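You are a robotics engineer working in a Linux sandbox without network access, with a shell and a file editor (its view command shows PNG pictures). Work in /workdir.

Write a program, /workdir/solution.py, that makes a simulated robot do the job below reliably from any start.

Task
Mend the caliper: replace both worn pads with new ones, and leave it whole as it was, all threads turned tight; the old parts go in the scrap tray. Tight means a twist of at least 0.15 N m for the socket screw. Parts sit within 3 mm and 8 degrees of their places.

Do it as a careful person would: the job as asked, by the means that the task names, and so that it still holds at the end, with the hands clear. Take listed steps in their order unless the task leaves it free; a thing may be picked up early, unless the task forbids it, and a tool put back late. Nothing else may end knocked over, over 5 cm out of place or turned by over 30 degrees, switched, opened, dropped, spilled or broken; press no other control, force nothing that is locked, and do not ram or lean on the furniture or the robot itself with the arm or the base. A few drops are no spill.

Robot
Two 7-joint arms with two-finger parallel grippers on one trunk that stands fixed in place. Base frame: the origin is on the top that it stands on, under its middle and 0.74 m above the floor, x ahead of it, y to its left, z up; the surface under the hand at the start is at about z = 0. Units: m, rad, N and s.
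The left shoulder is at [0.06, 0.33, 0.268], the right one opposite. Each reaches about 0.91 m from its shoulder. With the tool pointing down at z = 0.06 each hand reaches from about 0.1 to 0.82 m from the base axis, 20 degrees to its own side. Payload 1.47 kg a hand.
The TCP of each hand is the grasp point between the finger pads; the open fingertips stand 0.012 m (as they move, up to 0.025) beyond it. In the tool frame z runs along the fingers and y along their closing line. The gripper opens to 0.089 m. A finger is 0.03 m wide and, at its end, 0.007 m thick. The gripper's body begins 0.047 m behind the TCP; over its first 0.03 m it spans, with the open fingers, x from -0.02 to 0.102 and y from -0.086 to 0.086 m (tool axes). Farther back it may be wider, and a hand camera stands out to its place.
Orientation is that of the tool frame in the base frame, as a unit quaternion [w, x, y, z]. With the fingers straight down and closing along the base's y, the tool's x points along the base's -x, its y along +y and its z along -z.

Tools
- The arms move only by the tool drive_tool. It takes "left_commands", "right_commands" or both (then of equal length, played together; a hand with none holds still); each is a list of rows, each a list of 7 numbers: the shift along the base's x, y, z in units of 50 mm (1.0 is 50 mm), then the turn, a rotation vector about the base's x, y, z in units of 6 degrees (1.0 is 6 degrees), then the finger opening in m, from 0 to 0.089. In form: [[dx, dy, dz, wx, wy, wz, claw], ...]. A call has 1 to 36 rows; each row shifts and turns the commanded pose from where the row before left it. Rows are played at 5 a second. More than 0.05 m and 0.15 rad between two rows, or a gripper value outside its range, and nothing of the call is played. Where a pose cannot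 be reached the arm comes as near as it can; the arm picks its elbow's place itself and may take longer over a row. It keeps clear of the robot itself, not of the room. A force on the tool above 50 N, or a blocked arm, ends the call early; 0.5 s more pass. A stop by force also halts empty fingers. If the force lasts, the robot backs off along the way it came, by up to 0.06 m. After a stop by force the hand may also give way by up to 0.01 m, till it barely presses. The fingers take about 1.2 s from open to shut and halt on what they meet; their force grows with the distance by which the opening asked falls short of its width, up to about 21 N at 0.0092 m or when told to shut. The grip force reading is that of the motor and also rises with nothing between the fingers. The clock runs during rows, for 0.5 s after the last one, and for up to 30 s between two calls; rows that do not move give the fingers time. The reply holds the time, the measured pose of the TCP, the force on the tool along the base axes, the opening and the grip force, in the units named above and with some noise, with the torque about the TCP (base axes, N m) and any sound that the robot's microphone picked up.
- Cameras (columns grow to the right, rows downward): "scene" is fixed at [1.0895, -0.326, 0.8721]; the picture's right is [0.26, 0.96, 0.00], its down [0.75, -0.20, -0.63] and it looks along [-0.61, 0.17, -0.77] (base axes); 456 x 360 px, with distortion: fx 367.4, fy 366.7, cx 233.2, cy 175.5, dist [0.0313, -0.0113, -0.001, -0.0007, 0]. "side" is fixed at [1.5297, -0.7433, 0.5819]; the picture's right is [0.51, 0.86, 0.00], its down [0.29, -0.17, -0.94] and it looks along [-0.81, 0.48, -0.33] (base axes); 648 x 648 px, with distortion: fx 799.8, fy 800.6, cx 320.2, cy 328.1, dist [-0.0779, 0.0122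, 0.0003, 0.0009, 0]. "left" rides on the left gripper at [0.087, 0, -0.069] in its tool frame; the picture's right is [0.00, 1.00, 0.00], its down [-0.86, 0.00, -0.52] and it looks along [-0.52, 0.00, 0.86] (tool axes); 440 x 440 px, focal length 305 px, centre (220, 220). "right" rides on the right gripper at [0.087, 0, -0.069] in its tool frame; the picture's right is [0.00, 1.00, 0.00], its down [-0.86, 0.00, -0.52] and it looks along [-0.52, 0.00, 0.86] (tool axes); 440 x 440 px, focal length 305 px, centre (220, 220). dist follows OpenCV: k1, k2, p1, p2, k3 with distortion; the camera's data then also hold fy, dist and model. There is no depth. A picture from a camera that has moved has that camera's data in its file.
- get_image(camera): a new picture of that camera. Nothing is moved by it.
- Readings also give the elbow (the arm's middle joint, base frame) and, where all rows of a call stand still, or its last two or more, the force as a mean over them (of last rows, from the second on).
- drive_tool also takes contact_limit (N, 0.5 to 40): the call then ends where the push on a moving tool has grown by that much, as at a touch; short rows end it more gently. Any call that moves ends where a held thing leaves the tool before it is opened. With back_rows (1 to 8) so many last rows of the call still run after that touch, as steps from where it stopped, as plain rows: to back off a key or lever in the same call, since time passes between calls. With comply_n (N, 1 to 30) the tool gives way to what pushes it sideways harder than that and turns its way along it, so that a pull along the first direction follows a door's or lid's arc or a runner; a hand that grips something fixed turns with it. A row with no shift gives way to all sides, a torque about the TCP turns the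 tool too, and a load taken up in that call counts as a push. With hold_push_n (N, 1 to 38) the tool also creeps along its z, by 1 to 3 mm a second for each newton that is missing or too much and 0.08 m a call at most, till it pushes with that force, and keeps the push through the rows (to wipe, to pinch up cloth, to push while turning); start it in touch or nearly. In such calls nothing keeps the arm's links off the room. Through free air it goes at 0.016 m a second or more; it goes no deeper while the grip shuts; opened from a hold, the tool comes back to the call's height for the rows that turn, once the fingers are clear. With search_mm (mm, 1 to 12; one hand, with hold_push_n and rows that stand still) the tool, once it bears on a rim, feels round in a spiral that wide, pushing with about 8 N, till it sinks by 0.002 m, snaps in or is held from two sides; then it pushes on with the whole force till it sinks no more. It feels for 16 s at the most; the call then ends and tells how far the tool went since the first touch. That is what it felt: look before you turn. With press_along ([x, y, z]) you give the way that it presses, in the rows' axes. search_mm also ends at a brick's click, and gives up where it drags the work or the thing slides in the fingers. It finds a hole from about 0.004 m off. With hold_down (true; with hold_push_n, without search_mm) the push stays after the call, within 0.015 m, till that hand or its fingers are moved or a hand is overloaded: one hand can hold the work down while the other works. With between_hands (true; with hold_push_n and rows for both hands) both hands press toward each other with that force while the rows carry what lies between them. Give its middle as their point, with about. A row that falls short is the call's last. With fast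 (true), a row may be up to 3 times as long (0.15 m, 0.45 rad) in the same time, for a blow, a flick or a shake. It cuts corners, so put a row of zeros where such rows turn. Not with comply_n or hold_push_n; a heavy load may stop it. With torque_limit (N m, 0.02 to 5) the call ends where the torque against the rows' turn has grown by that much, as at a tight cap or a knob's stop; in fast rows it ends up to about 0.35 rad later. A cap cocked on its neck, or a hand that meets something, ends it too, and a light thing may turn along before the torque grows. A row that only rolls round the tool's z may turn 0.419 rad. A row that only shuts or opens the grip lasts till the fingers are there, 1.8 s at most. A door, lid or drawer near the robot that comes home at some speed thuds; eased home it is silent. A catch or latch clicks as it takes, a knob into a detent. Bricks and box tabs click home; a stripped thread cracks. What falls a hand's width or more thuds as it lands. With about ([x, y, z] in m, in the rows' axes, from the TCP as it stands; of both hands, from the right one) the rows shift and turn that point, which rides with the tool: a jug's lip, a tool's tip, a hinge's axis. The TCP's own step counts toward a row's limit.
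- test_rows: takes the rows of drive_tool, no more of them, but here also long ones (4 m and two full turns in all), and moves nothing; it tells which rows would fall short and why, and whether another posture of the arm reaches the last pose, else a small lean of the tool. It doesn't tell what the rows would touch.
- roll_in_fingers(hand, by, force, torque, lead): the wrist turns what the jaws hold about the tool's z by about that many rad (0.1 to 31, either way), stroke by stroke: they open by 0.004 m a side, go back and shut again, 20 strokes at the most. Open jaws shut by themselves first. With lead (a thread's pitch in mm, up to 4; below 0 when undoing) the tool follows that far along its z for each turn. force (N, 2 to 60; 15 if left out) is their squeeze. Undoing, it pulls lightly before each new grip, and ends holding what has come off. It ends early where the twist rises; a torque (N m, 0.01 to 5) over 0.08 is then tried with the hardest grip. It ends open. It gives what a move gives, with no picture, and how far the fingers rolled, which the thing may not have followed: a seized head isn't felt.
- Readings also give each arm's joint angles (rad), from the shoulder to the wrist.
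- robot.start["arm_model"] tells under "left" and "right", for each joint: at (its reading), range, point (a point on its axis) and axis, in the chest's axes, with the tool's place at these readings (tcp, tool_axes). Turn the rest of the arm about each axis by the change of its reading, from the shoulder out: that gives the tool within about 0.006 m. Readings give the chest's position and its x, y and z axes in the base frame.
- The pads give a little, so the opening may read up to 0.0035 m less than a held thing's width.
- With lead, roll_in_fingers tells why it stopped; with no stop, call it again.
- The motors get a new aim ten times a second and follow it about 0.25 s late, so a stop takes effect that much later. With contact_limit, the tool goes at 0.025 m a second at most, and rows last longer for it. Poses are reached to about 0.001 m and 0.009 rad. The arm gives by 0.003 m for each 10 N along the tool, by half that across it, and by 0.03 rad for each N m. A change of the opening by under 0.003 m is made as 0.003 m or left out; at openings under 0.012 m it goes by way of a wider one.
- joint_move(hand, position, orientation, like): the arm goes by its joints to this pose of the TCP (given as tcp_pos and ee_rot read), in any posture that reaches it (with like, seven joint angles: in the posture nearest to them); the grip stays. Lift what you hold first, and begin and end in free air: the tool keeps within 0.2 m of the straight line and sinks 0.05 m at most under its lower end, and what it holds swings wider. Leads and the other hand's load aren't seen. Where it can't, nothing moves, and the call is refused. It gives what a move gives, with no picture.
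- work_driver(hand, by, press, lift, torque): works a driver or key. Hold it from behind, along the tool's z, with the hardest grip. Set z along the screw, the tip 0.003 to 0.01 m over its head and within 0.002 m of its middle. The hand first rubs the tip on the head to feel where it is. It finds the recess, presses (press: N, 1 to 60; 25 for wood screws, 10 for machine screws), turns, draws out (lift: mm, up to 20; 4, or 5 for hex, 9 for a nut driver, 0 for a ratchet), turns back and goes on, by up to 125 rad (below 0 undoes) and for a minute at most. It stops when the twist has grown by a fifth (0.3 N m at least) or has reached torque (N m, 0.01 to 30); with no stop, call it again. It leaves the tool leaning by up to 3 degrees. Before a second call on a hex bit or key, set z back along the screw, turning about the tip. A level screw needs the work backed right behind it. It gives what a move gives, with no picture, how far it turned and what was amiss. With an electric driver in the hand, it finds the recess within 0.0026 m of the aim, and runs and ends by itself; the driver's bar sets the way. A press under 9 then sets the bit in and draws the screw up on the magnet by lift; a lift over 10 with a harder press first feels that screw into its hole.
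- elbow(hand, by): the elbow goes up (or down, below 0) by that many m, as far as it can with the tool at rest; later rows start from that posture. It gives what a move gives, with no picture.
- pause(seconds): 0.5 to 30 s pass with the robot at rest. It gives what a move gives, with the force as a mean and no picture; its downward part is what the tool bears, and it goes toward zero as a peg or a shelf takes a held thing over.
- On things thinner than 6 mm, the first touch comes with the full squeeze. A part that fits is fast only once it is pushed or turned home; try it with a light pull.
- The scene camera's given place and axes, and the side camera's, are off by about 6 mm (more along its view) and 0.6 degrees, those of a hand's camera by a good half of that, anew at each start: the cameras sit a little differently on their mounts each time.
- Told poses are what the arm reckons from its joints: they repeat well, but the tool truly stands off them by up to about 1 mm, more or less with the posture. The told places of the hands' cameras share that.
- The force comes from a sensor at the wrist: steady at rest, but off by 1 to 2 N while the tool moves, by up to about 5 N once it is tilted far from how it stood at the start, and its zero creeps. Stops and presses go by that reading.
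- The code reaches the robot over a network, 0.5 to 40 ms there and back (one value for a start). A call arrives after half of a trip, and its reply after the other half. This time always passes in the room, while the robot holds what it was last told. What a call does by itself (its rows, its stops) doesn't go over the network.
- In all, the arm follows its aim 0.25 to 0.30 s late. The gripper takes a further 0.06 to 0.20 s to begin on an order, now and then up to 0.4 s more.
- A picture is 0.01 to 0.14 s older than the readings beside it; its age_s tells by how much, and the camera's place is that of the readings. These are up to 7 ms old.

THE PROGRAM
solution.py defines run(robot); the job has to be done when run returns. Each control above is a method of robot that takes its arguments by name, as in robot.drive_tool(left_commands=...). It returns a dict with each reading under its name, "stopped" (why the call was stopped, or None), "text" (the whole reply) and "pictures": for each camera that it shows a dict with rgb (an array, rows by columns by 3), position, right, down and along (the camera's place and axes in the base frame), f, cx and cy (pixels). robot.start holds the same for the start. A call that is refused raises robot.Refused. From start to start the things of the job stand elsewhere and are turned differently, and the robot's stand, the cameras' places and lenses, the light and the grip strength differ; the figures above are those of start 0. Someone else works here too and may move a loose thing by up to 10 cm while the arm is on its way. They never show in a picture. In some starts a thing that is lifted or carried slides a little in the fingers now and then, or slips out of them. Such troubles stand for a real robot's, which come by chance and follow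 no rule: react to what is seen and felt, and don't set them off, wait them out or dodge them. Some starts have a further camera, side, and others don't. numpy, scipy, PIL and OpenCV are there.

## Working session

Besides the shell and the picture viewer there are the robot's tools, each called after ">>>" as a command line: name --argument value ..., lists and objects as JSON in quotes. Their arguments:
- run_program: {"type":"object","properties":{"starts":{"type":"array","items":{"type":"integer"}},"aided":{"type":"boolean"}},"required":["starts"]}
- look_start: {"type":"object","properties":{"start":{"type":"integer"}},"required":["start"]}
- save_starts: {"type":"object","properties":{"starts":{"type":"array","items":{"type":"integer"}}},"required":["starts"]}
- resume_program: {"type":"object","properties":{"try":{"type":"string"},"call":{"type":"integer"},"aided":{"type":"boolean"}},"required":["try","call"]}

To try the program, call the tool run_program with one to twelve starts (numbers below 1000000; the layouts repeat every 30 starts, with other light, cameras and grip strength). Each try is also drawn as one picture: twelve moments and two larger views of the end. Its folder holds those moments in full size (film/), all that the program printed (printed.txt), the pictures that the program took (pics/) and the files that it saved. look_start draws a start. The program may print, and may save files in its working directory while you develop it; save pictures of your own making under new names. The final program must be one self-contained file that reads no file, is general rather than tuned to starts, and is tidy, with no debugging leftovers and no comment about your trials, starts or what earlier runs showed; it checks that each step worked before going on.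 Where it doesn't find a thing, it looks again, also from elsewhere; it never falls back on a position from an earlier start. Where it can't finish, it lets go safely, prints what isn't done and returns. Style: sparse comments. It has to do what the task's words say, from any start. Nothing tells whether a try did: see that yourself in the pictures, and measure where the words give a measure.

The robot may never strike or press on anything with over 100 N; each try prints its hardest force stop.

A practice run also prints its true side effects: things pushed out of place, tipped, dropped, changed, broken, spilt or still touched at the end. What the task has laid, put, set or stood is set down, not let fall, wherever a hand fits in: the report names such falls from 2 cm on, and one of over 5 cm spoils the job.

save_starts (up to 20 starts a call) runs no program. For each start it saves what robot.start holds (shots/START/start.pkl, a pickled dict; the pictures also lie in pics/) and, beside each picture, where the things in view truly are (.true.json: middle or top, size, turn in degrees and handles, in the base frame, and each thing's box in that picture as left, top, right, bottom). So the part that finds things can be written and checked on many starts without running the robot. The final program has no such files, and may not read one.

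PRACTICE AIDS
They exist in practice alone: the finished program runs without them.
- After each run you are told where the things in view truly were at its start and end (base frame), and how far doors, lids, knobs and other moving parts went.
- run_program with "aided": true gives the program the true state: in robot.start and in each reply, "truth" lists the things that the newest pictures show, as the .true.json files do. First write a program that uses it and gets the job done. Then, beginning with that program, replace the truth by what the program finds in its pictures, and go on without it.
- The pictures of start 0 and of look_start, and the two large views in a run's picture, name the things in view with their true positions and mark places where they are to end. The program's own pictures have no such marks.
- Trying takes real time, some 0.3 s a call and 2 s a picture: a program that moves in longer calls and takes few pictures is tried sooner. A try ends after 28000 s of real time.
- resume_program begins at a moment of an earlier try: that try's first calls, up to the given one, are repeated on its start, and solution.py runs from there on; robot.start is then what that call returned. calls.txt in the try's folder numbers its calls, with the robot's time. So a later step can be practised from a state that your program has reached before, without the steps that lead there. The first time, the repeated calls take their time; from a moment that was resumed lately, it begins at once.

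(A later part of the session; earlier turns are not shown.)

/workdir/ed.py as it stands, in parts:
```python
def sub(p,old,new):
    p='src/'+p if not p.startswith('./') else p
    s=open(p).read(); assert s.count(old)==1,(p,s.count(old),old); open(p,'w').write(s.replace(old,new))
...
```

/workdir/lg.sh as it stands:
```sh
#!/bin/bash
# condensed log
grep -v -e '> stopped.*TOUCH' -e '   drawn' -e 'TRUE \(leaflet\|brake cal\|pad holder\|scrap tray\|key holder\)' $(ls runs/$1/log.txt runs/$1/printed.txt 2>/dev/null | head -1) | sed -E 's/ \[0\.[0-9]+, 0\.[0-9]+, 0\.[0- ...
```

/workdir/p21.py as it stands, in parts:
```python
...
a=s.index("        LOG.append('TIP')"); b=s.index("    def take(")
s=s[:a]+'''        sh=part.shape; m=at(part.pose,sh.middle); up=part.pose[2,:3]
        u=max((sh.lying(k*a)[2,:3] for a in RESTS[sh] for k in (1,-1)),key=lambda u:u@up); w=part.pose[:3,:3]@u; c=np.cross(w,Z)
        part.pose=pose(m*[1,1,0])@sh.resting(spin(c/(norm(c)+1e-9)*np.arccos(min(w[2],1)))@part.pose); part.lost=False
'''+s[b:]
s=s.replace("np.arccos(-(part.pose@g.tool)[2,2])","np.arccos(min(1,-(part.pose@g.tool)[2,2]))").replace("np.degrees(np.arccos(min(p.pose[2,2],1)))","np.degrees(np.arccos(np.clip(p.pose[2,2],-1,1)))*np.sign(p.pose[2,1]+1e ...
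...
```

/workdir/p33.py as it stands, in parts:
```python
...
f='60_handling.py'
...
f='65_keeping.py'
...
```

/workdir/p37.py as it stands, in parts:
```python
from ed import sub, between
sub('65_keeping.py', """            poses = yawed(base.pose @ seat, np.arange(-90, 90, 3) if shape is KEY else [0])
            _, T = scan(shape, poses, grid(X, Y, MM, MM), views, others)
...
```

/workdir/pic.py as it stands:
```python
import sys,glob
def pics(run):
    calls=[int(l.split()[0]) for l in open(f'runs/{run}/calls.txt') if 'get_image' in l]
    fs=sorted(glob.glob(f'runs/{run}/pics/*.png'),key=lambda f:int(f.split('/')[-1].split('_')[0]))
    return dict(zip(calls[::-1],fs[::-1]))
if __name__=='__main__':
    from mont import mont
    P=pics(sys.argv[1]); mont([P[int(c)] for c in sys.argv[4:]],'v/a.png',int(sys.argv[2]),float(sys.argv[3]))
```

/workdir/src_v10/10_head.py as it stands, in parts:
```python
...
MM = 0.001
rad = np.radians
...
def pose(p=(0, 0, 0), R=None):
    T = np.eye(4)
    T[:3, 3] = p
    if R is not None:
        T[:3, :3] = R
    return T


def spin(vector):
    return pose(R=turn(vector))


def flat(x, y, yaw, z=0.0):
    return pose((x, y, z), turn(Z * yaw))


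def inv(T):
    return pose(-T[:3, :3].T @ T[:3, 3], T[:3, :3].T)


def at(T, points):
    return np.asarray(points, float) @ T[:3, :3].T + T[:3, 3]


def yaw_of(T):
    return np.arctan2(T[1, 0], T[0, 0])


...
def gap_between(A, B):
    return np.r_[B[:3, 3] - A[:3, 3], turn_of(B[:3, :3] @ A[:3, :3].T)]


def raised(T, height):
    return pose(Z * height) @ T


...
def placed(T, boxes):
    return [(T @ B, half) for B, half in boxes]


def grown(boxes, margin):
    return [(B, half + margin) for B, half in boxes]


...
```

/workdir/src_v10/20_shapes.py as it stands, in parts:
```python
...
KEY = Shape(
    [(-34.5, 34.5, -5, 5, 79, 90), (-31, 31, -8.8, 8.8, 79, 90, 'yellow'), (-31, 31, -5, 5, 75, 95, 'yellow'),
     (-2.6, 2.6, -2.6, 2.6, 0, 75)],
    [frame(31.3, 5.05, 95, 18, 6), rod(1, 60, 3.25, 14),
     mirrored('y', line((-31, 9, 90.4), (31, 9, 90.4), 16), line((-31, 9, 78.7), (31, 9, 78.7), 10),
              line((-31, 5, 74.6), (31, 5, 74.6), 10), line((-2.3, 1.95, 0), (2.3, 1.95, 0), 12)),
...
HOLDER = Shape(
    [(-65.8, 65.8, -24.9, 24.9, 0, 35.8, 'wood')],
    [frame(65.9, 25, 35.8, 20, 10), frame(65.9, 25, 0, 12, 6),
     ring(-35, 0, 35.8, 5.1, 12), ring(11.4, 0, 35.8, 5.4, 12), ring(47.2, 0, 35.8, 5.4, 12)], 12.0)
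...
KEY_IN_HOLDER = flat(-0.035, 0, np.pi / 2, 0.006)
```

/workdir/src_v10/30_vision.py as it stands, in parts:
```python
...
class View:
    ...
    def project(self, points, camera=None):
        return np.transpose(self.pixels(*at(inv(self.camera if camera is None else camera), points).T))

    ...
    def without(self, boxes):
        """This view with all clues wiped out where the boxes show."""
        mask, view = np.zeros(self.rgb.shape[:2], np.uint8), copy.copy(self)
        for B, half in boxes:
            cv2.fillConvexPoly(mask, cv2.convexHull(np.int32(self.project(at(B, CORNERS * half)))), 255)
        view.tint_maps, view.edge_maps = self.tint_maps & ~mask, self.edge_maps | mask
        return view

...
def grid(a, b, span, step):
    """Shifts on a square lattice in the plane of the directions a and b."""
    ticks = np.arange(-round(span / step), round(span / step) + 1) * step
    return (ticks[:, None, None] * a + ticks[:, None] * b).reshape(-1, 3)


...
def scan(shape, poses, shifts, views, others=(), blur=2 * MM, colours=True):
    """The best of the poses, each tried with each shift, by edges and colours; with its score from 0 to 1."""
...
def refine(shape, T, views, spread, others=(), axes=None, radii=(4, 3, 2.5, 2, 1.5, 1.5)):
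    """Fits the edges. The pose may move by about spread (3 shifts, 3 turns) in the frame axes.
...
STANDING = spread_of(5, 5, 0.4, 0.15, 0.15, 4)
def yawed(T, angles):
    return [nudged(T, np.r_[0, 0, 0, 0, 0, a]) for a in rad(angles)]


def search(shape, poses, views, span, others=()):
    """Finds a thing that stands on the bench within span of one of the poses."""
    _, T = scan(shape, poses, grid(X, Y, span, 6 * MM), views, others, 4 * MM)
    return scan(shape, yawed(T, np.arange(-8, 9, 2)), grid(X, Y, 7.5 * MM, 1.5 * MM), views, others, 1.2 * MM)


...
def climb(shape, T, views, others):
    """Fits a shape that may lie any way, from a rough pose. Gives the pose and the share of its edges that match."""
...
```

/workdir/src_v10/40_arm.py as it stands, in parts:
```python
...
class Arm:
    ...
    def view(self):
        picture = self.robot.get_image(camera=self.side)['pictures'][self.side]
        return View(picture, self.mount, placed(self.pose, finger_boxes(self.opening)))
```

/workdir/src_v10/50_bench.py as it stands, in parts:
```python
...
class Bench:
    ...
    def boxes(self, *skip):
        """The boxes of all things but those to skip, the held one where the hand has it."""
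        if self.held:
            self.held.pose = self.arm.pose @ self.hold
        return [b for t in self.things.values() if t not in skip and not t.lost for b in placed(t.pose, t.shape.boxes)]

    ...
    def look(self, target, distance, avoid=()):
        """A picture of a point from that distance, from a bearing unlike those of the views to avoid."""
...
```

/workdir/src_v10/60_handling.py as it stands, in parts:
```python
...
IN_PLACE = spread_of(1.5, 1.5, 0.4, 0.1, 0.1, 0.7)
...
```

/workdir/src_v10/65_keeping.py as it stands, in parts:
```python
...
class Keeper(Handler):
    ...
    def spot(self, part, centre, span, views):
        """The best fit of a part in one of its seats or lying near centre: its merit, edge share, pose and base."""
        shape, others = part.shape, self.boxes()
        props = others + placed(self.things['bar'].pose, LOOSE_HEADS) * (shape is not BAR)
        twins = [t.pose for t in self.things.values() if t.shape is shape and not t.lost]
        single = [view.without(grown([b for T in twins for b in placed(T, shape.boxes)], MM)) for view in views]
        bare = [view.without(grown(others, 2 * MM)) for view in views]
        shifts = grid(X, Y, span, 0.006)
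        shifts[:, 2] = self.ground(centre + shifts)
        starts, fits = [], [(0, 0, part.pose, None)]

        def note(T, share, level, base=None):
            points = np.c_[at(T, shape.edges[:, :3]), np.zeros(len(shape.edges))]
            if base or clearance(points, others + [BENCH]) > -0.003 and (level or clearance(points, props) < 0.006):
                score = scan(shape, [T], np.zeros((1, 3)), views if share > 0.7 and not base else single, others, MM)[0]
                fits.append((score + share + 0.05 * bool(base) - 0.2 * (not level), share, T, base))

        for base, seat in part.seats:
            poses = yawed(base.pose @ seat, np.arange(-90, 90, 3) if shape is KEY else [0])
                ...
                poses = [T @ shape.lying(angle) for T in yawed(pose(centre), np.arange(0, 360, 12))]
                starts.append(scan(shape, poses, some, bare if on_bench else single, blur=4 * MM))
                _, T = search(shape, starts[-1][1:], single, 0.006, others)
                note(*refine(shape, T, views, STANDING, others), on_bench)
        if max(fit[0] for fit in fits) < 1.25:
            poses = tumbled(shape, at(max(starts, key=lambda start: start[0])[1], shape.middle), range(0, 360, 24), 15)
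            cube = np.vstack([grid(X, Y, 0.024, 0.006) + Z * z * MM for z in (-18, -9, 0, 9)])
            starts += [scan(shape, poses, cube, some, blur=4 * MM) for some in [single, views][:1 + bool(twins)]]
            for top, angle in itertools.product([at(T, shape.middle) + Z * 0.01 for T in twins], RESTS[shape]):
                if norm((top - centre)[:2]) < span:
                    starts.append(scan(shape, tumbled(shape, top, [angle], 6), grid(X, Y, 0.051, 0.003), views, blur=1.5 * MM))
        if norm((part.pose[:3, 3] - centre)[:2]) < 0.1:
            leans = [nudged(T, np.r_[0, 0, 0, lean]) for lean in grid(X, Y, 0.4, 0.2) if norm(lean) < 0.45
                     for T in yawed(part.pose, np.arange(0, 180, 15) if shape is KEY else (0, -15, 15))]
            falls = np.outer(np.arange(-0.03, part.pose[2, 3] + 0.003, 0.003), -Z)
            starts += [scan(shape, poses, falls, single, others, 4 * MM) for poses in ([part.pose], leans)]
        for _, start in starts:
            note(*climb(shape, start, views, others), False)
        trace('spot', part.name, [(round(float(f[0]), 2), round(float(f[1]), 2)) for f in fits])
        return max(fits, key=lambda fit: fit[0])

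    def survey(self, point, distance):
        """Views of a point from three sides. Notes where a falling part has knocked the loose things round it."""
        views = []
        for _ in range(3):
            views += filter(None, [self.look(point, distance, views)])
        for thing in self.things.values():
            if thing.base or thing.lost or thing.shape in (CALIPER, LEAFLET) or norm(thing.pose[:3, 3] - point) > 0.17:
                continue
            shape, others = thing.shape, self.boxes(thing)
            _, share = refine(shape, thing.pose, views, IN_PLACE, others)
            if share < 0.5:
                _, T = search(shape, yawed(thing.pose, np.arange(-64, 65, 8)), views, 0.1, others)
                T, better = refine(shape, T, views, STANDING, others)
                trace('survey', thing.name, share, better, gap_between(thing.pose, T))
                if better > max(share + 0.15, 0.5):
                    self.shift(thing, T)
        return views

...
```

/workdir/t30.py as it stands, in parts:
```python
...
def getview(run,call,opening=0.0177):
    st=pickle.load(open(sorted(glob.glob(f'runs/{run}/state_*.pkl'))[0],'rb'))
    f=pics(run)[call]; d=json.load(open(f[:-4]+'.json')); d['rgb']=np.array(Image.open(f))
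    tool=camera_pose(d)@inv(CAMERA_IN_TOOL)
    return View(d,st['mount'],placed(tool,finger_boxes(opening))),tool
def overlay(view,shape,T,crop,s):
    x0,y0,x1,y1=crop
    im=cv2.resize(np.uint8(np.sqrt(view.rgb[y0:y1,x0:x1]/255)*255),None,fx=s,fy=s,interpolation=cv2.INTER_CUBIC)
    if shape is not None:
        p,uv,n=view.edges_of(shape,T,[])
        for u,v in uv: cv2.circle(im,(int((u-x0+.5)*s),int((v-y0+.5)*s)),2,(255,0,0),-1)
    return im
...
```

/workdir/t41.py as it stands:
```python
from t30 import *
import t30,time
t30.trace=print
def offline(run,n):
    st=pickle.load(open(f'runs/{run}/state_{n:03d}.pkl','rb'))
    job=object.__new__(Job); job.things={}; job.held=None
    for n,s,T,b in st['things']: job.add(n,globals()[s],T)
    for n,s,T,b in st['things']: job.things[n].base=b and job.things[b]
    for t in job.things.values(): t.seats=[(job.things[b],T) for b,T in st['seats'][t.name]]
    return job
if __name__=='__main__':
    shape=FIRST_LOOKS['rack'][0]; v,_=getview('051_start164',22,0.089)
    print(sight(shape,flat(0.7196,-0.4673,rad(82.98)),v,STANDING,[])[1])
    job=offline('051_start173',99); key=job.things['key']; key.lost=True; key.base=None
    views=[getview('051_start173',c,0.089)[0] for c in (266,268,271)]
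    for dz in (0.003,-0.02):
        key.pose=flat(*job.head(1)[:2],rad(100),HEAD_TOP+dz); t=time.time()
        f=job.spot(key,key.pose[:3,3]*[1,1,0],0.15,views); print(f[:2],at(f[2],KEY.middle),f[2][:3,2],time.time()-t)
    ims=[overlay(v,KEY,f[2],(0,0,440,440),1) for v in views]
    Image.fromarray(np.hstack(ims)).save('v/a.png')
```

```bash
cd /workdir && ./lg.sh 071_start239 220 | awk '{ if ($1 ~ /^\[[0-9]+$/) { n=substr($1,2)+0 } if (n>=492 && n<=530) print }' | head -60; ls runs/071_start239/*.pkl runs/071_start245/*.pkl
```

```text
[493 994s] lowered bar -0.0012 Tc [ 0.6 0.1 -1.6] [ 0.5 -0.3 -1.2 0.3 -10.1 -2.6]
[496 997s] locate caliper 0.8745 [ 0.1 -0.3 0.2 -0.2 -0.7 -1.1]
[496 997s] inspect bar 0.75 [-0.1 0.3 -0. 7. 6.6 2.4]
[496 997s] fitted bar [ 0.4 -0. -0. 7.4 -3.6 -0.3]
[496 997s] STATE 13
[496 997s] ===== 13 tighten screw 1
[496 997s] take key 0.018 [-0.34 0. -0.94] [ 0.4678 -0.5356 0.0073]
[496 997s] travel False 2
[499 1004s] locate holder 0.7608 [-0.4 0.2 0.2 -2.4 -2.4 0.4]
[499 1004s] inspect key 0.72 [-0.9 0.6 0. 5. -2.6 5.7]
[501 1004s] locate holder 0.799 [-0. -0.2 -0. 0.7 -1.5 -0.2]
[501 1004s] inspect key 0.8261 [ 0.2 1.1 -0.1 12.5 -2.8 1.7]
[504 1009s] gripped 0.018 [ 0.1 -0.3 0.3 1.9 -1.4 5. ] [-0.75 -0.86 1.11]
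[506 1012s] <drive_tool> stopped in row 2 (right hand): the held thing left the tool; the comma
[506 1012s] TROUBLE the key has slipped out of the fingers
[508 1016s] travel False 1
[510 1017s] travel False 2
[512 1020s] travel False 2
[514 1024s] spot key [(0.0, 0.0), (0.87, 0.32), (0.87, 0.32), (0.5, 0.28), (0.74, 0.42), (0.83, 0.41)]
[514 1024s] survey holder 0.0 0.0 [ -109.5 -109.5 0. -0. -0. -1256.6]
[514 1024s] spot key [(0.0, 0.0), (0.05, 0.0), (0.05, 0.0), (0.0, 0.0), (0.0, 0.0)]
[514 1024s] hunt key 0.05 0.0 holder [ 0.465 -0.5362 0.054 ] [[0.07, 1.0, 0.01], [-1.0, 0.07, 0.0], [0.0, -0.01, 1.0]]
[514 1024s] travel False 2
[516 1031s] travel False 2
[518 1035s] travel False 2
[520 1038s] spot key [(0.0, 0.0), (1.05, 0.49), (1.05, 0.49), (0.43, 0.29), (0.22, 0.14)]
[520 1038s] survey holder 0.0 0.0 [ -109.5 -109.5 0. -0. -0. -1256.6]
[520 1038s] spot key [(0.0, 0.0), (0.05, 0.0), (0.05, 0.0), (0.0, 0.0), (0.0, 0.0)]
[520 1038s] hunt key 0.05 0.0 holder [ 0.465 -0.5362 0.054 ] [[0.07, 1.0, 0.01], [-1.0, 0.07, 0.0], [0.0, -0.01, 1.0]]
[520 1038s] travel False 2
[522 1043s] travel False 2
[524 1046s] travel False 2
[526 1048s] spot key [(0.0, 0.0), (1.04, 0.47), (1.04, 0.47), (0.25, 0.17), (0.23, 0.31), (0.16, 0.11), (0.35, 0.41), (0.37, 0.39)]
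[526 1048s] survey holder 0.0 0.0 [ -109.5 -109.5 0. -0. -0. -1256.6]
[526 1048s] spot key [(0.0, 0.0), (0.05, 0.0), (0.05, 0.0), (0.0, 0.0), (0.0, 0.0), (-0.2, 0.0)]
[526 1048s] hunt key 0.05 0.0 holder [ 0.465 -0.5362 0.054 ] [[0.07, 1.0, 0.01], [-1.0, 0.07, 0.0], [0.0, -0.01, 1.0]]
[526 1048s] travel False 2
[528 1054s] travel False 2
[530 1058s] travel False 2
runs/071_start239/state_022.pkl
runs/071_start239/state_190.pkl
runs/071_start239/state_296.pkl
runs/071_start239/state_306.pkl
runs/071_start239/state_322.pkl
runs/071_start239/state_341.pkl
runs/071_start239/state_356.pkl
runs/071_start239/state_374.pkl
runs/071_start239/state_391.pkl
runs/071_start239/state_412.pkl
runs/071_start239/state_435.pkl
runs/071_start239/state_456.pkl
runs/071_start239/state_475.pkl
runs/071_start239/state_496.pkl
runs/071_start245/state_021.pkl
runs/071_start245/state_141.pkl
runs/071_start245/state_388.pkl
runs/071_start245/state_400.pkl
runs/071_start245/state_417.pkl
runs/071_start245/state_433.pkl
runs/071_start245/state_448.pkl
runs/071_start245/state_466.pkl
runs/071_start245/state_510.pkl
runs/071_start245/state_528.pkl
runs/071_start245/state_550.pkl
runs/071_start245/state_569.pkl
runs/071_start245/state_590.pkl
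runs/071_start245/state_613.pkl
runs/071_start245/state_688.pkl
runs/071_start245/state_746.pkl
runs/071_start245/state_770.pkl
```

```bash
cd /workdir && ./lg.sh 071_start245 240 | awk '{ if ($1 ~ /^\[[0-9]+$/) { n=substr($1,2)+0 } if (n>=464 && n<=512) print }' | head -70; python3 pic.py 071_start245 3 1 479 481 483 485 487 489; cat e12.py
```

```text
[464 917s] travel False 2
[466 918s] locate tray 0.8667 [ 0.3 -0.2 0.2 0.2 -0.3 1.1]
[466 918s] in tray 0.7638
[466 918s] STATE 7
[466 918s] ===== 7 scrap worn pad 2
[466 918s] take worn pad 2 0.03 [ 0. 0. -1.] [0.1847 0.0638 0.0067]
[466 918s] travel False 2
[468 922s] locate caliper 0.8881 [-0.1 0. 0. 0.3 0.2 -0.7]
[468 922s] inspect worn pad 2 0.7636 [-0.4 -0.1 0. -6.5 8.7 -3. ]
[471 927s] gripped 0.03 [ 0.1 -0.3 -0.1 1.3 1.6 2.7] [-0.14 -0.57 0.11]
[474 931s] travel True 16
[475 935s] <drive_tool> stopped in row 20 (right hand): the held thing left the tool; the comm
[475 935s] TROUBLE the worn pad 2 has slipped out of the fingers
[477 940s] travel False 2
[479 941s] travel False 2
[481 944s] travel False 2
[483 947s] spot worn pad 2 [(0.0, 0.0), (0.1, 0.02), (0.46, 0.41), (0.35, 0.28), (1.32, 0.83), (1.32, 0.83), (1.32, 0.83), (1.46, 0.85), (0.51, 0.66)]
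[483 947s] travel False 2
[485 954s] travel False 2
[487 958s] travel False 2
[489 960s] spot worn pad 2 [(0.0, 0.0), (0.09, 0.01), (0.3, 0.18), (0.23, 0.18), (0.35, 0.16), (0.3, 0.15), (0.26, 0.32), (0.27, 0.26), (1.35, 0.72), (0.36, 0.55)]
[489 960s] hunt worn pad 2 1.3472 0.7173 None [0.2787 0.0911 0.0085] [[0.28, -0.96, -0.0], [-0.01, -0.0, -1.0], [0.96, 0.28, -0.01]]
[489 960s] take worn pad 2 0.052 [ 0. 1. -0.] [0.2499 0.083 0.0198]
[489 960s] travel False 2
[492 971s] locate tray 0.8 [ 0. 0.3 0.1 1. -0.4 -1.2]
[492 971s] inspect worn pad 2 0.7075 [ 0. 0.4 0.2 2.1 -14. -1.3]
[494 972s] locate tray 0.8148 [-1.2 2.4 -0.1 0.4 0.7 -0.5]
[494 972s] inspect worn pad 2 0.7586 [ 1.1 -3.1 -0.1 -0.9 9.2 2.6]
[496 976s] gripped 0.0521 [ 0.3 0.1 0.2 -0.5 -0. -3.9] [-0.1 -0.38 0.49]
[498 979s] travel True 16
[500 982s] gauge worn pad 2 0.7727 [-0.1 0.1 -0.4 1.6 -7.2 -0.8] 0.0521
[500 982s] locate tray 0.7059 [ 0.2 -0.3 0. -0. -0. 3.3]
[501 984s] settle [ 0.2933 1.0706 -0.7079]
[502 984s] settle [ 0.5933 0.3706 -0.0079]
[503 985s] settle [-0.5067 -0.6294 -0.1079]
[504 986s] settle [ 0.5933 0.7706 -0.3079]
[506 992s] lowered worn pad 2 -0.0046 None [-0.4 -0.7 -2.9] [ 0.6 0.7 -4.6 -1.6 1.2 -3.5]
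[508 995s] travel False 2
[510 997s] locate tray 0.8824 [ 1. -2.7 0. -0.1 -0.2 -4.2]
[510 997s] in tray 0.7154
[510 997s] STATE 8
[510 997s] ===== 8 fit new pad 1
[510 997s] take new pad 1 0.03 [ 0. 0. -1.] [ 0.5832 -0.1237 0.0381]
[510 997s] travel False 2
def run(robot):
    job, tag = load_state(Job, robot, BLOB); arm = job.arm; _LAST['n'] = 392
    arm.aim = arm.pose; arm.claw = 0
    p = job.things['new pad 2']; p.lost = True; p.base = None; p.pose = arm.pose @ inv(PAD_GRIPS[0].tool)
    job.attempt(job.recover)
    name, step = job.steps()[tag]; job.attempt(step); print('DONE')
```

View /workdir/v/a.png

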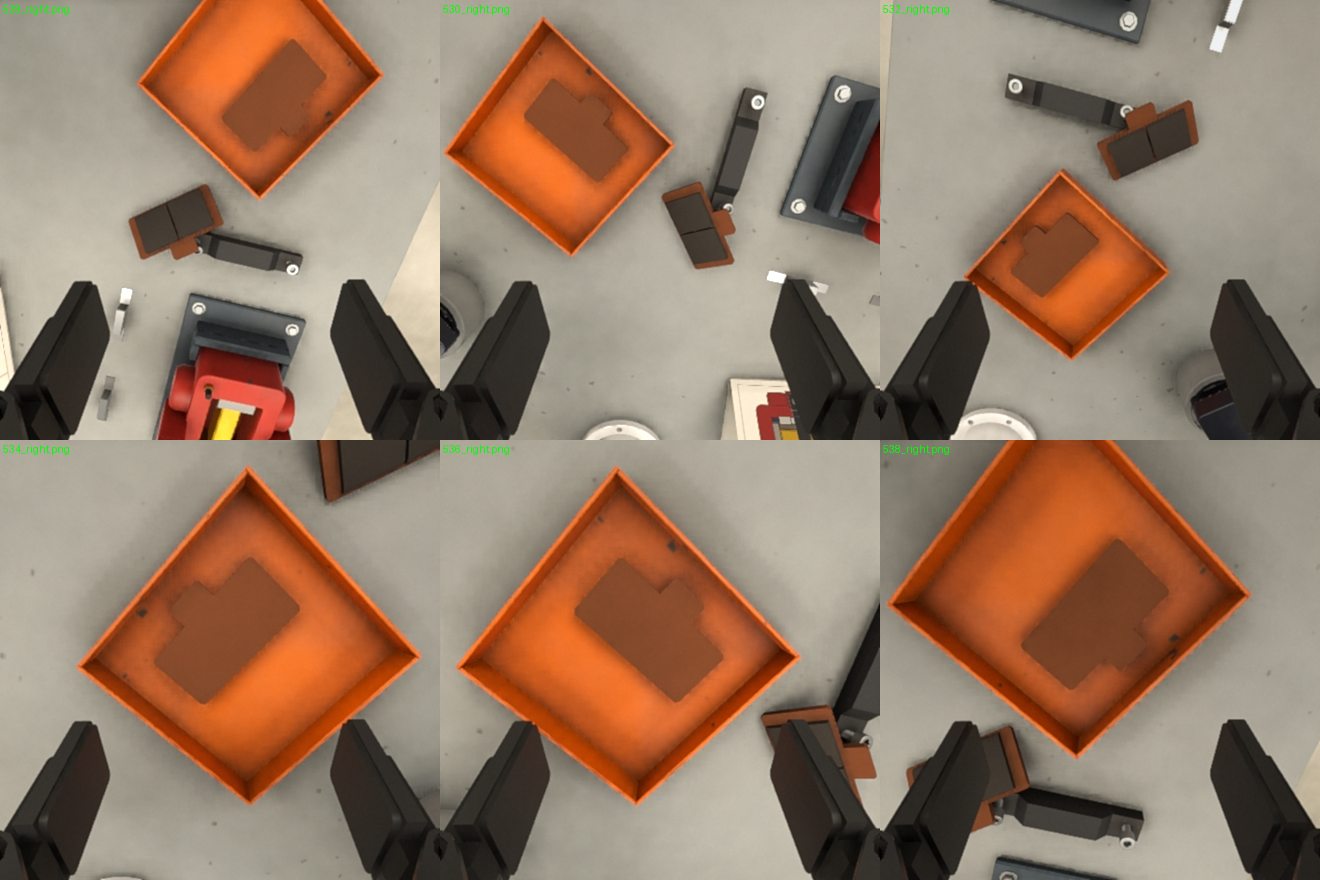

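```bash
cd /workdir && sed -n 60,92p src/20_shapes.py; cat t46.py; cp -r src src_v11; cat > p40.py <<'E'
from ed import *
F='65_keeping.py'
sub(F,"""        twins = [t.pose for t in self.things.values() if t.shape is shape and not t.lost]
        single = [view.without(grown([b for T in twins for b in placed(T, shape.boxes)], MM)) for view in views]
""","""        twins = [t for t in self.things.values() if t.shape is shape and not t.lost]
        single = [view.without(grown([b for t in twins for b in placed(t.pose, shape.boxes)], MM)) for view in views]
""")
sub(F,"""        def note(T, share, level, base=None):
""","""        def note(T, share, level, base=None):
            for twin in twins:
                apart = np.abs(at(inv(twin.pose) @ T, shape.middle) - shape.middle)
                if (apart < 0.6 * np.ptp(shape.edges[:, :3], axis=0)).all():
                    twin.pose = T if share > 0.7 else twin.pose
                    return
""")
sub(F,"""[at(T, shape.middle) + Z * 0.01 for T in twins]""","""[at(t.pose, shape.middle) + Z * 0.01 for t in twins]""")
sub(F,"""            starts += [scan(shape, poses, falls, single, others, 4 * MM) for poses in ([part.pose], leans)]
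""","""            starts += [scan(shape, *tries, single, others, 4 * MM)
                       for tries in (([part.pose], falls), (leans, falls), (leans, grid(X, Y, 0.042, 0.006) + falls[-1]))]
""")
sub(F,"""            views += filter(None, [self.look(point, distance, views)])
""","""            views += itertools.islice(filter(None, (self.look(point, distance + more, views) for more in (0, 0.05, 0.1))), 1)
""")
E
python3 p40.py
cat > t47.py <<'E'
from t41 import *
import t41
def show(views,shape,f,crop=(0,0,440,440)):
    return np.hstack([overlay(v,shape,f[2],crop,1) for v in views])
rows=[]
job=offline('071_start245',466); p=job.things['worn pad 2']; p.lost=True; p.base=None; p.pose=flat(0.33,-0.03,0,0.2)
views=[getview('071_start245',c,0.089)[0] for c in (479,481,483)]
t=time.time(); f=job.spot(p,p.pose[:3,3]*[1,1,0],0.15,views); print(f[:2],at(f[2],p.shape.middle),time.time()-t); rows.append(show(views,p.shape,f))
job=offline('071_start224',21); p=job.things['key']; h=job.things['holder']
views=[getview('071_start224',c,0.089)[0] for c in (213,215,217)]
p.lost=True;p.base=None
_,T=search(HOLDER,yawed(h.pose,(-8,0,8)),views,0.02); h.pose,s=refine(HOLDER,T,views,STANDING); print(s)
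p.pose=h.pose@KEY_IN_HOLDER
for calls,span in (((213,215,217),0.15),((219,221,223),0.084)):
    views=[getview('071_start224',c,0.089)[0] for c in calls]
    t=time.time(); f=job.spot(p,p.pose[:3,3]*[1,1,0],span,views); print(f[:2],at(f[2],p.shape.middle),f[2][:3,2],f[2][:3,3],time.time()-t); rows.append(show(views,p.shape,f))
job=offline('071_start239',496); p=job.things['key']; p.lost=True;p.base=None; p.pose=raised(p.pose,0.04)
views=[getview('071_start239',c,0.089)[0] for c in (510,512,514)]
t=time.time(); f=job.spot(p,p.pose[:3,3]*[1,1,0],0.15,views); print(f[:2],at(f[2],p.shape.middle),f[2][:3,2],f[3],time.time()-t); rows.append(show(views,p.shape,f))
Image.fromarray(np.vstack(rows)).save('v/a.png')
E
python3 t47.py
```

```text
    def __init__(self, blocks, edges, pitch=8.0):
        self.boxes = [box(*b[:6]) for b in blocks]
        self.edges = np.vstack(edges) * [MM, MM, MM, 1, 1, 1, MM]
        self.corners = np.vstack([at(B, CORNERS * half) for B, half in self.boxes])
        self.middle = (self.corners.min(0) + self.corners.max(0)) / 2
        dots = [np.zeros((0, 4))]
        for b in (b for b in blocks if len(b) > 6):
            lo, hi = np.array(b[0:6:2], float), np.array(b[1:6:2], float)
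            counts = np.maximum(np.round((hi - lo) / pitch), 1).astype(int)
            grid = [l + (h - l) * (np.arange(n) + 0.5) / n for l, h, n in zip(lo, hi, counts)]
            for axis, bound in itertools.product(range(3), (lo, hi)):
                face = grid[:axis] + [[bound[axis]]] + grid[axis + 1:]
                dots.append(list(itertools.product(*face, [TINT[b[6]]])))
        dots = np.vstack(dots)
        self.dots, self.tints = dots[:, :3] * MM, dots[:, 3].astype(int)

    def joined(self, other, T):
        """This shape with another one standing at T in it."""
        both = copy.copy(self)
        both.boxes = self.boxes + placed(T, other.boxes)
        moved = np.c_[at(T, other.edges[:, :3]), other.edges[:, 3:6] @ T[:3, :3].T, other.edges[:, 6]]
        both.edges = np.vstack([self.edges, moved])
        both.dots, both.tints = np.vstack([self.dots, at(T, other.dots)]), np.r_[self.tints, other.tints]
        return both

    def resting(self, T):
        """The pose, turned like T, in which it touches the bench with its middle over the origin."""
        T = pose(R=T[:3, :3]) @ pose(-self.middle)
        return raised(T, -at(T, self.corners)[:, 2].min())

    def lying(self, angle):
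        """The resting pose in which it is tipped by that many degrees about its longer level axis."""
        return self.resting(spin((X, Y)[np.ptp(self.corners[:, :2], axis=0).argmax()] * rad(angle)))
from t41 import *
np.set_printoptions(precision=3,suppress=True,linewidth=200)
ims=[]
for run,calls,c,span in (('067_start210',(306,308,310),(0.2675,0.023,0),0.15),('067_start210',(375,377,379),(0.29,0.0,0),0.084),('067_start210',(653,655,657),(0.2835,0.005,0),0.15),('067_start210',(245,247,249),(0.35,0.0,0),0.15)):
    job=offline('065_start210',232); p=job.things['worn pad 2']; p.lost=True; p.base=None
    try: views=[getview(run,k,0.089)[0] for k in calls]
    except Exception as e: print(e); continue
    it=iter(views); job.look=lambda *a: next(it)
    job.survey(np.array(c),0.3)
    q=job.things['worn pad 1']; v=getview('065_start210',232,0.039)[0]; q.pose=refine(WORN_PAD,search(WORN_PAD,yawed(toppled(q.pose,0.009),(-8,0,8)),[v],0.018)[1],[v],STANDING)[0]; print('twin',at(q.pose,q.shape.middle),q.pose[:3,2])
    p.pose=flat(c[0],c[1],rad(-45),0.09); t=time.time()
    f=job.spot(p,np.array(c),span,views); print(f[:2],at(f[2],p.shape.middle),f[2][:3,2],time.time()-t)
    ims.append(np.hstack([overlay(v,WORN_PAD,f[2],(0,0,440,440),1) for v in views]))
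Image.fromarray(np.vstack(ims)).save('v/a.png')
spot worn pad 2 [(0.0, 0.0), (1.32, 0.83), (1.31, 0.83), (1.31, 0.83)]
(np.float64(1.3232211565100302), np.float64(0.8313253012048193)) [ 0.33863744 -0.07179221  0.01764861] 7.082165718078613
0.8544891640866873
spot key [(0.0, 0.0), (0.76, 0.32), (0.49, 0.34), (0.66, 0.41), (0.68, 0.37), (0.85, 0.46), (0.77, 0.4)]
(np.float64(0.8466805207956212), np.float64(0.4605543710021322)) [ 0.57899798 -0.50510383  0.09180154] [ 0.16272805 -0.14211685 -0.97638229] [ 0.5712684  -0.49835328  0.1381797 ] 5.377046346664429
spot key [(0.0, 0.0), (0.63, 0.24), (0.62, 0.32), (0.75, 0.36), (0.78, 0.38)]
(np.float64(0.7763914163710453), np.float64(0.375)) [ 0.59787407 -0.48622404  0.03651016] [-0.29488415 -0.57232532  0.76517126] [ 6.11881070e-01 -4.59038591e-01  1.64523545e-04] 5.1748948097229
spot key [(0.0, 0.0), (0.86, 0.32), (0.86, 0.32), (0.48, 0.27), (0.74, 0.42), (0.77, 0.44)]
(np.float64(0.863581024460996), np.float64(0.31547619047619047)) [ 0.46804753 -0.53337527  0.05409926] [9.74060237e-03 2.78013658e-04 9.99952521e-01] <t30.Thing object at 0x7f12b5eda9d0> 5.548178672790527
```

View /workdir/v/a.png

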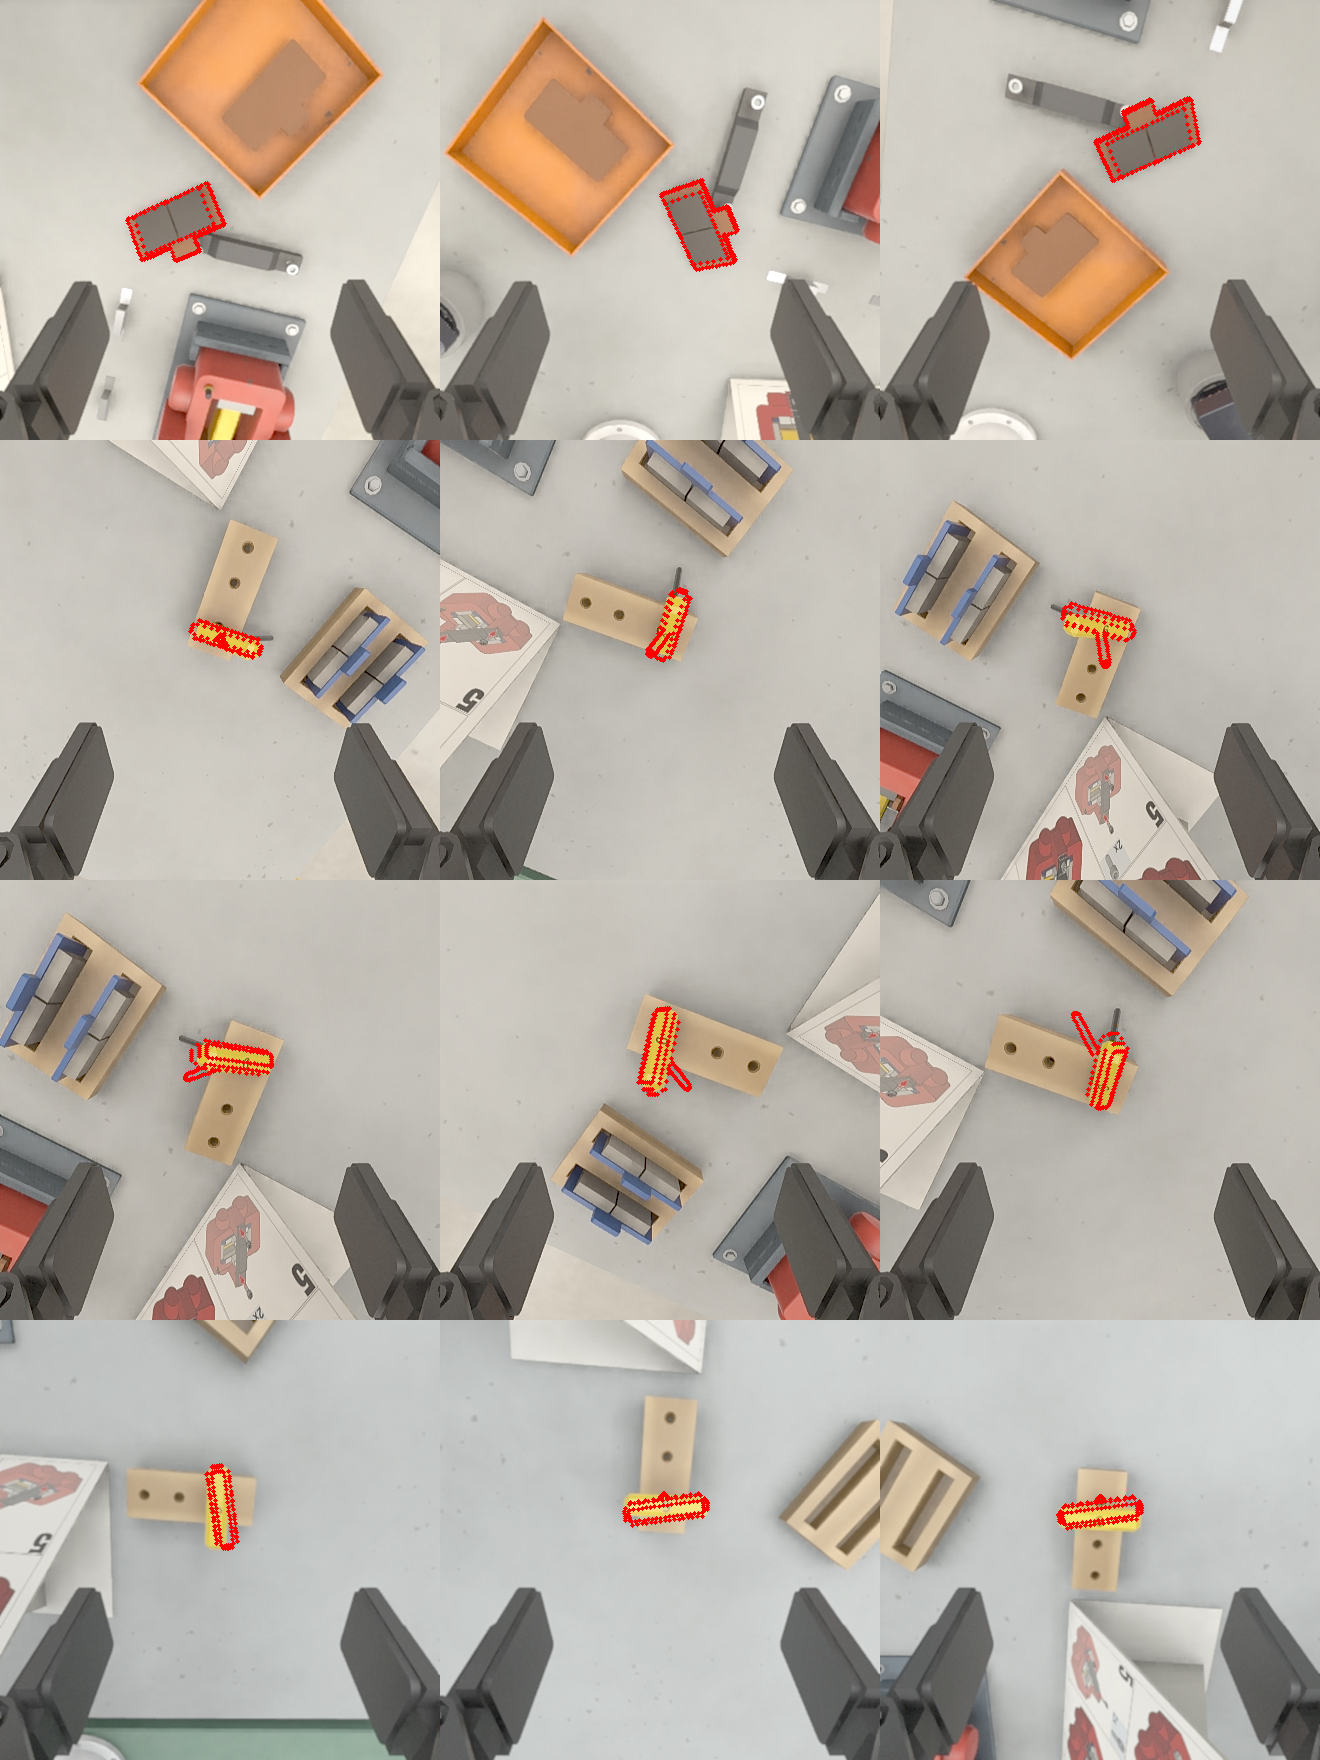

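```bash
cd /workdir && cat > t48.py <<'E'
from t41 import *
np.set_printoptions(precision=3,suppress=True,linewidth=200)
def show(views,shape,T):
    out=[]
    for v in views:
        u,w=np.int32(np.clip(v.project(at(T,shape.middle)),70,370)); out.append(overlay(v,shape,T,(u-70,w-70,u+70,w+70),3))
    return np.hstack(out)
def swung(shape,T):
    heart=shape.dots.mean(0)
    return [flat(*at(T,heart)[:2],yaw_of(T),at(T,heart)[2])@spin(Y*p)@spin(X*r)@pose(-heart) for p in rad(np.arange(-63,64,7)) for r in rad(np.arange(0,360,7.5))]
rows=[]
job=offline('071_start224',21); p=job.things['key']; h=job.things['holder']
views=[getview('071_start224',c,0.089)[0] for c in (213,215,217)]
p.lost=True;p.base=None
_,T=search(HOLDER,yawed(h.pose,(-8,0,8)),views,0.02); h.pose,s=refine(HOLDER,T,views,STANDING); print(s)
p.pose=h.pose@KEY_IN_HOLDER
cube=np.vstack([grid(X,Y,0.006,0.003)+Z*z*MM for z in range(-21,22,7)])
for calls,span in (((213,215,217),0.15),((219,221,223),0.084)):
    views=[getview('071_start224',c,0.089)[0] for c in calls]
    f=job.spot(p,p.pose[:3,3]*[1,1,0],span,views); others=job.boxes(); t=time.time()
    s,T=scan(KEY,swung(KEY,f[2]),cube,views,others,2.5*MM); print(s,time.time()-t)
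    T,share=climb(KEY,T,views,others); print(share,scan(KEY,[T],np.zeros((1,3)),views,others,MM)[0],T[:3,3],T[:3,2]); rows.append(show(views,KEY,T))
job=offline('071_start239',496); p=job.things['key']; p.lost=True;p.base=None; p.pose=raised(p.pose,0.04)
views=[getview('071_start239',c,0.089)[0] for c in (510,512,514)]
h=job.things['holder']; print('holder',refine(HOLDER,h.pose,views,IN_PLACE)[1]);  _,T=search(HOLDER,yawed(h.pose,(-8,0,8)),views,0.02); T,s=refine(HOLDER,T,views,STANDING); print(s,gap_between(h.pose,T)*1000)
f=job.spot(p,p.pose[:3,3]*[1,1,0],0.15,views); others=job.boxes()
rows.append(show(views,KEY,f[2]))
T,share=climb(KEY,f[2],views,others); print(share,scan(KEY,[T],np.zeros((1,3)),views,others,MM)[0],T[:3,3],T[:3,2],f[2][:3,3]); rows.append(show(views,KEY,T))
Image.fromarray(np.vstack(rows)).save('v/a.png')
E
python3 t48.py
```

```text
0.8544891640866873
spot key [(0.0, 0.0), (0.76, 0.32), (0.49, 0.34), (0.66, 0.41), (0.68, 0.37), (0.85, 0.46), (0.77, 0.4)]
0.7605205427833133 3.044182062149048
0.8606194690265486 0.7725804147325669 [ 0.637 -0.492  0.003] [-0.618 -0.195  0.761]
spot key [(0.0, 0.0), (0.63, 0.24), (0.62, 0.32), (0.75, 0.36), (0.78, 0.38)]
0.8426402952934586 3.0287463665008545
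0.7184466019417476 0.745065074835211 [ 0.634 -0.493  0.001] [-0.552 -0.167  0.817]
holder 0.6442307692307693
0.6442307692307693 [ 0.472 -0.142  0.637 -0.149 -0.018  3.527]
spot key [(0.0, 0.0), (0.86, 0.32), (0.86, 0.32), (0.48, 0.27), (0.74, 0.42), (0.77, 0.44)]
0.727810650887574 0.7923652152100744 [ 0.463 -0.534  0.011] [0.065 0.054 0.996] [ 0.468 -0.533  0.007]
```

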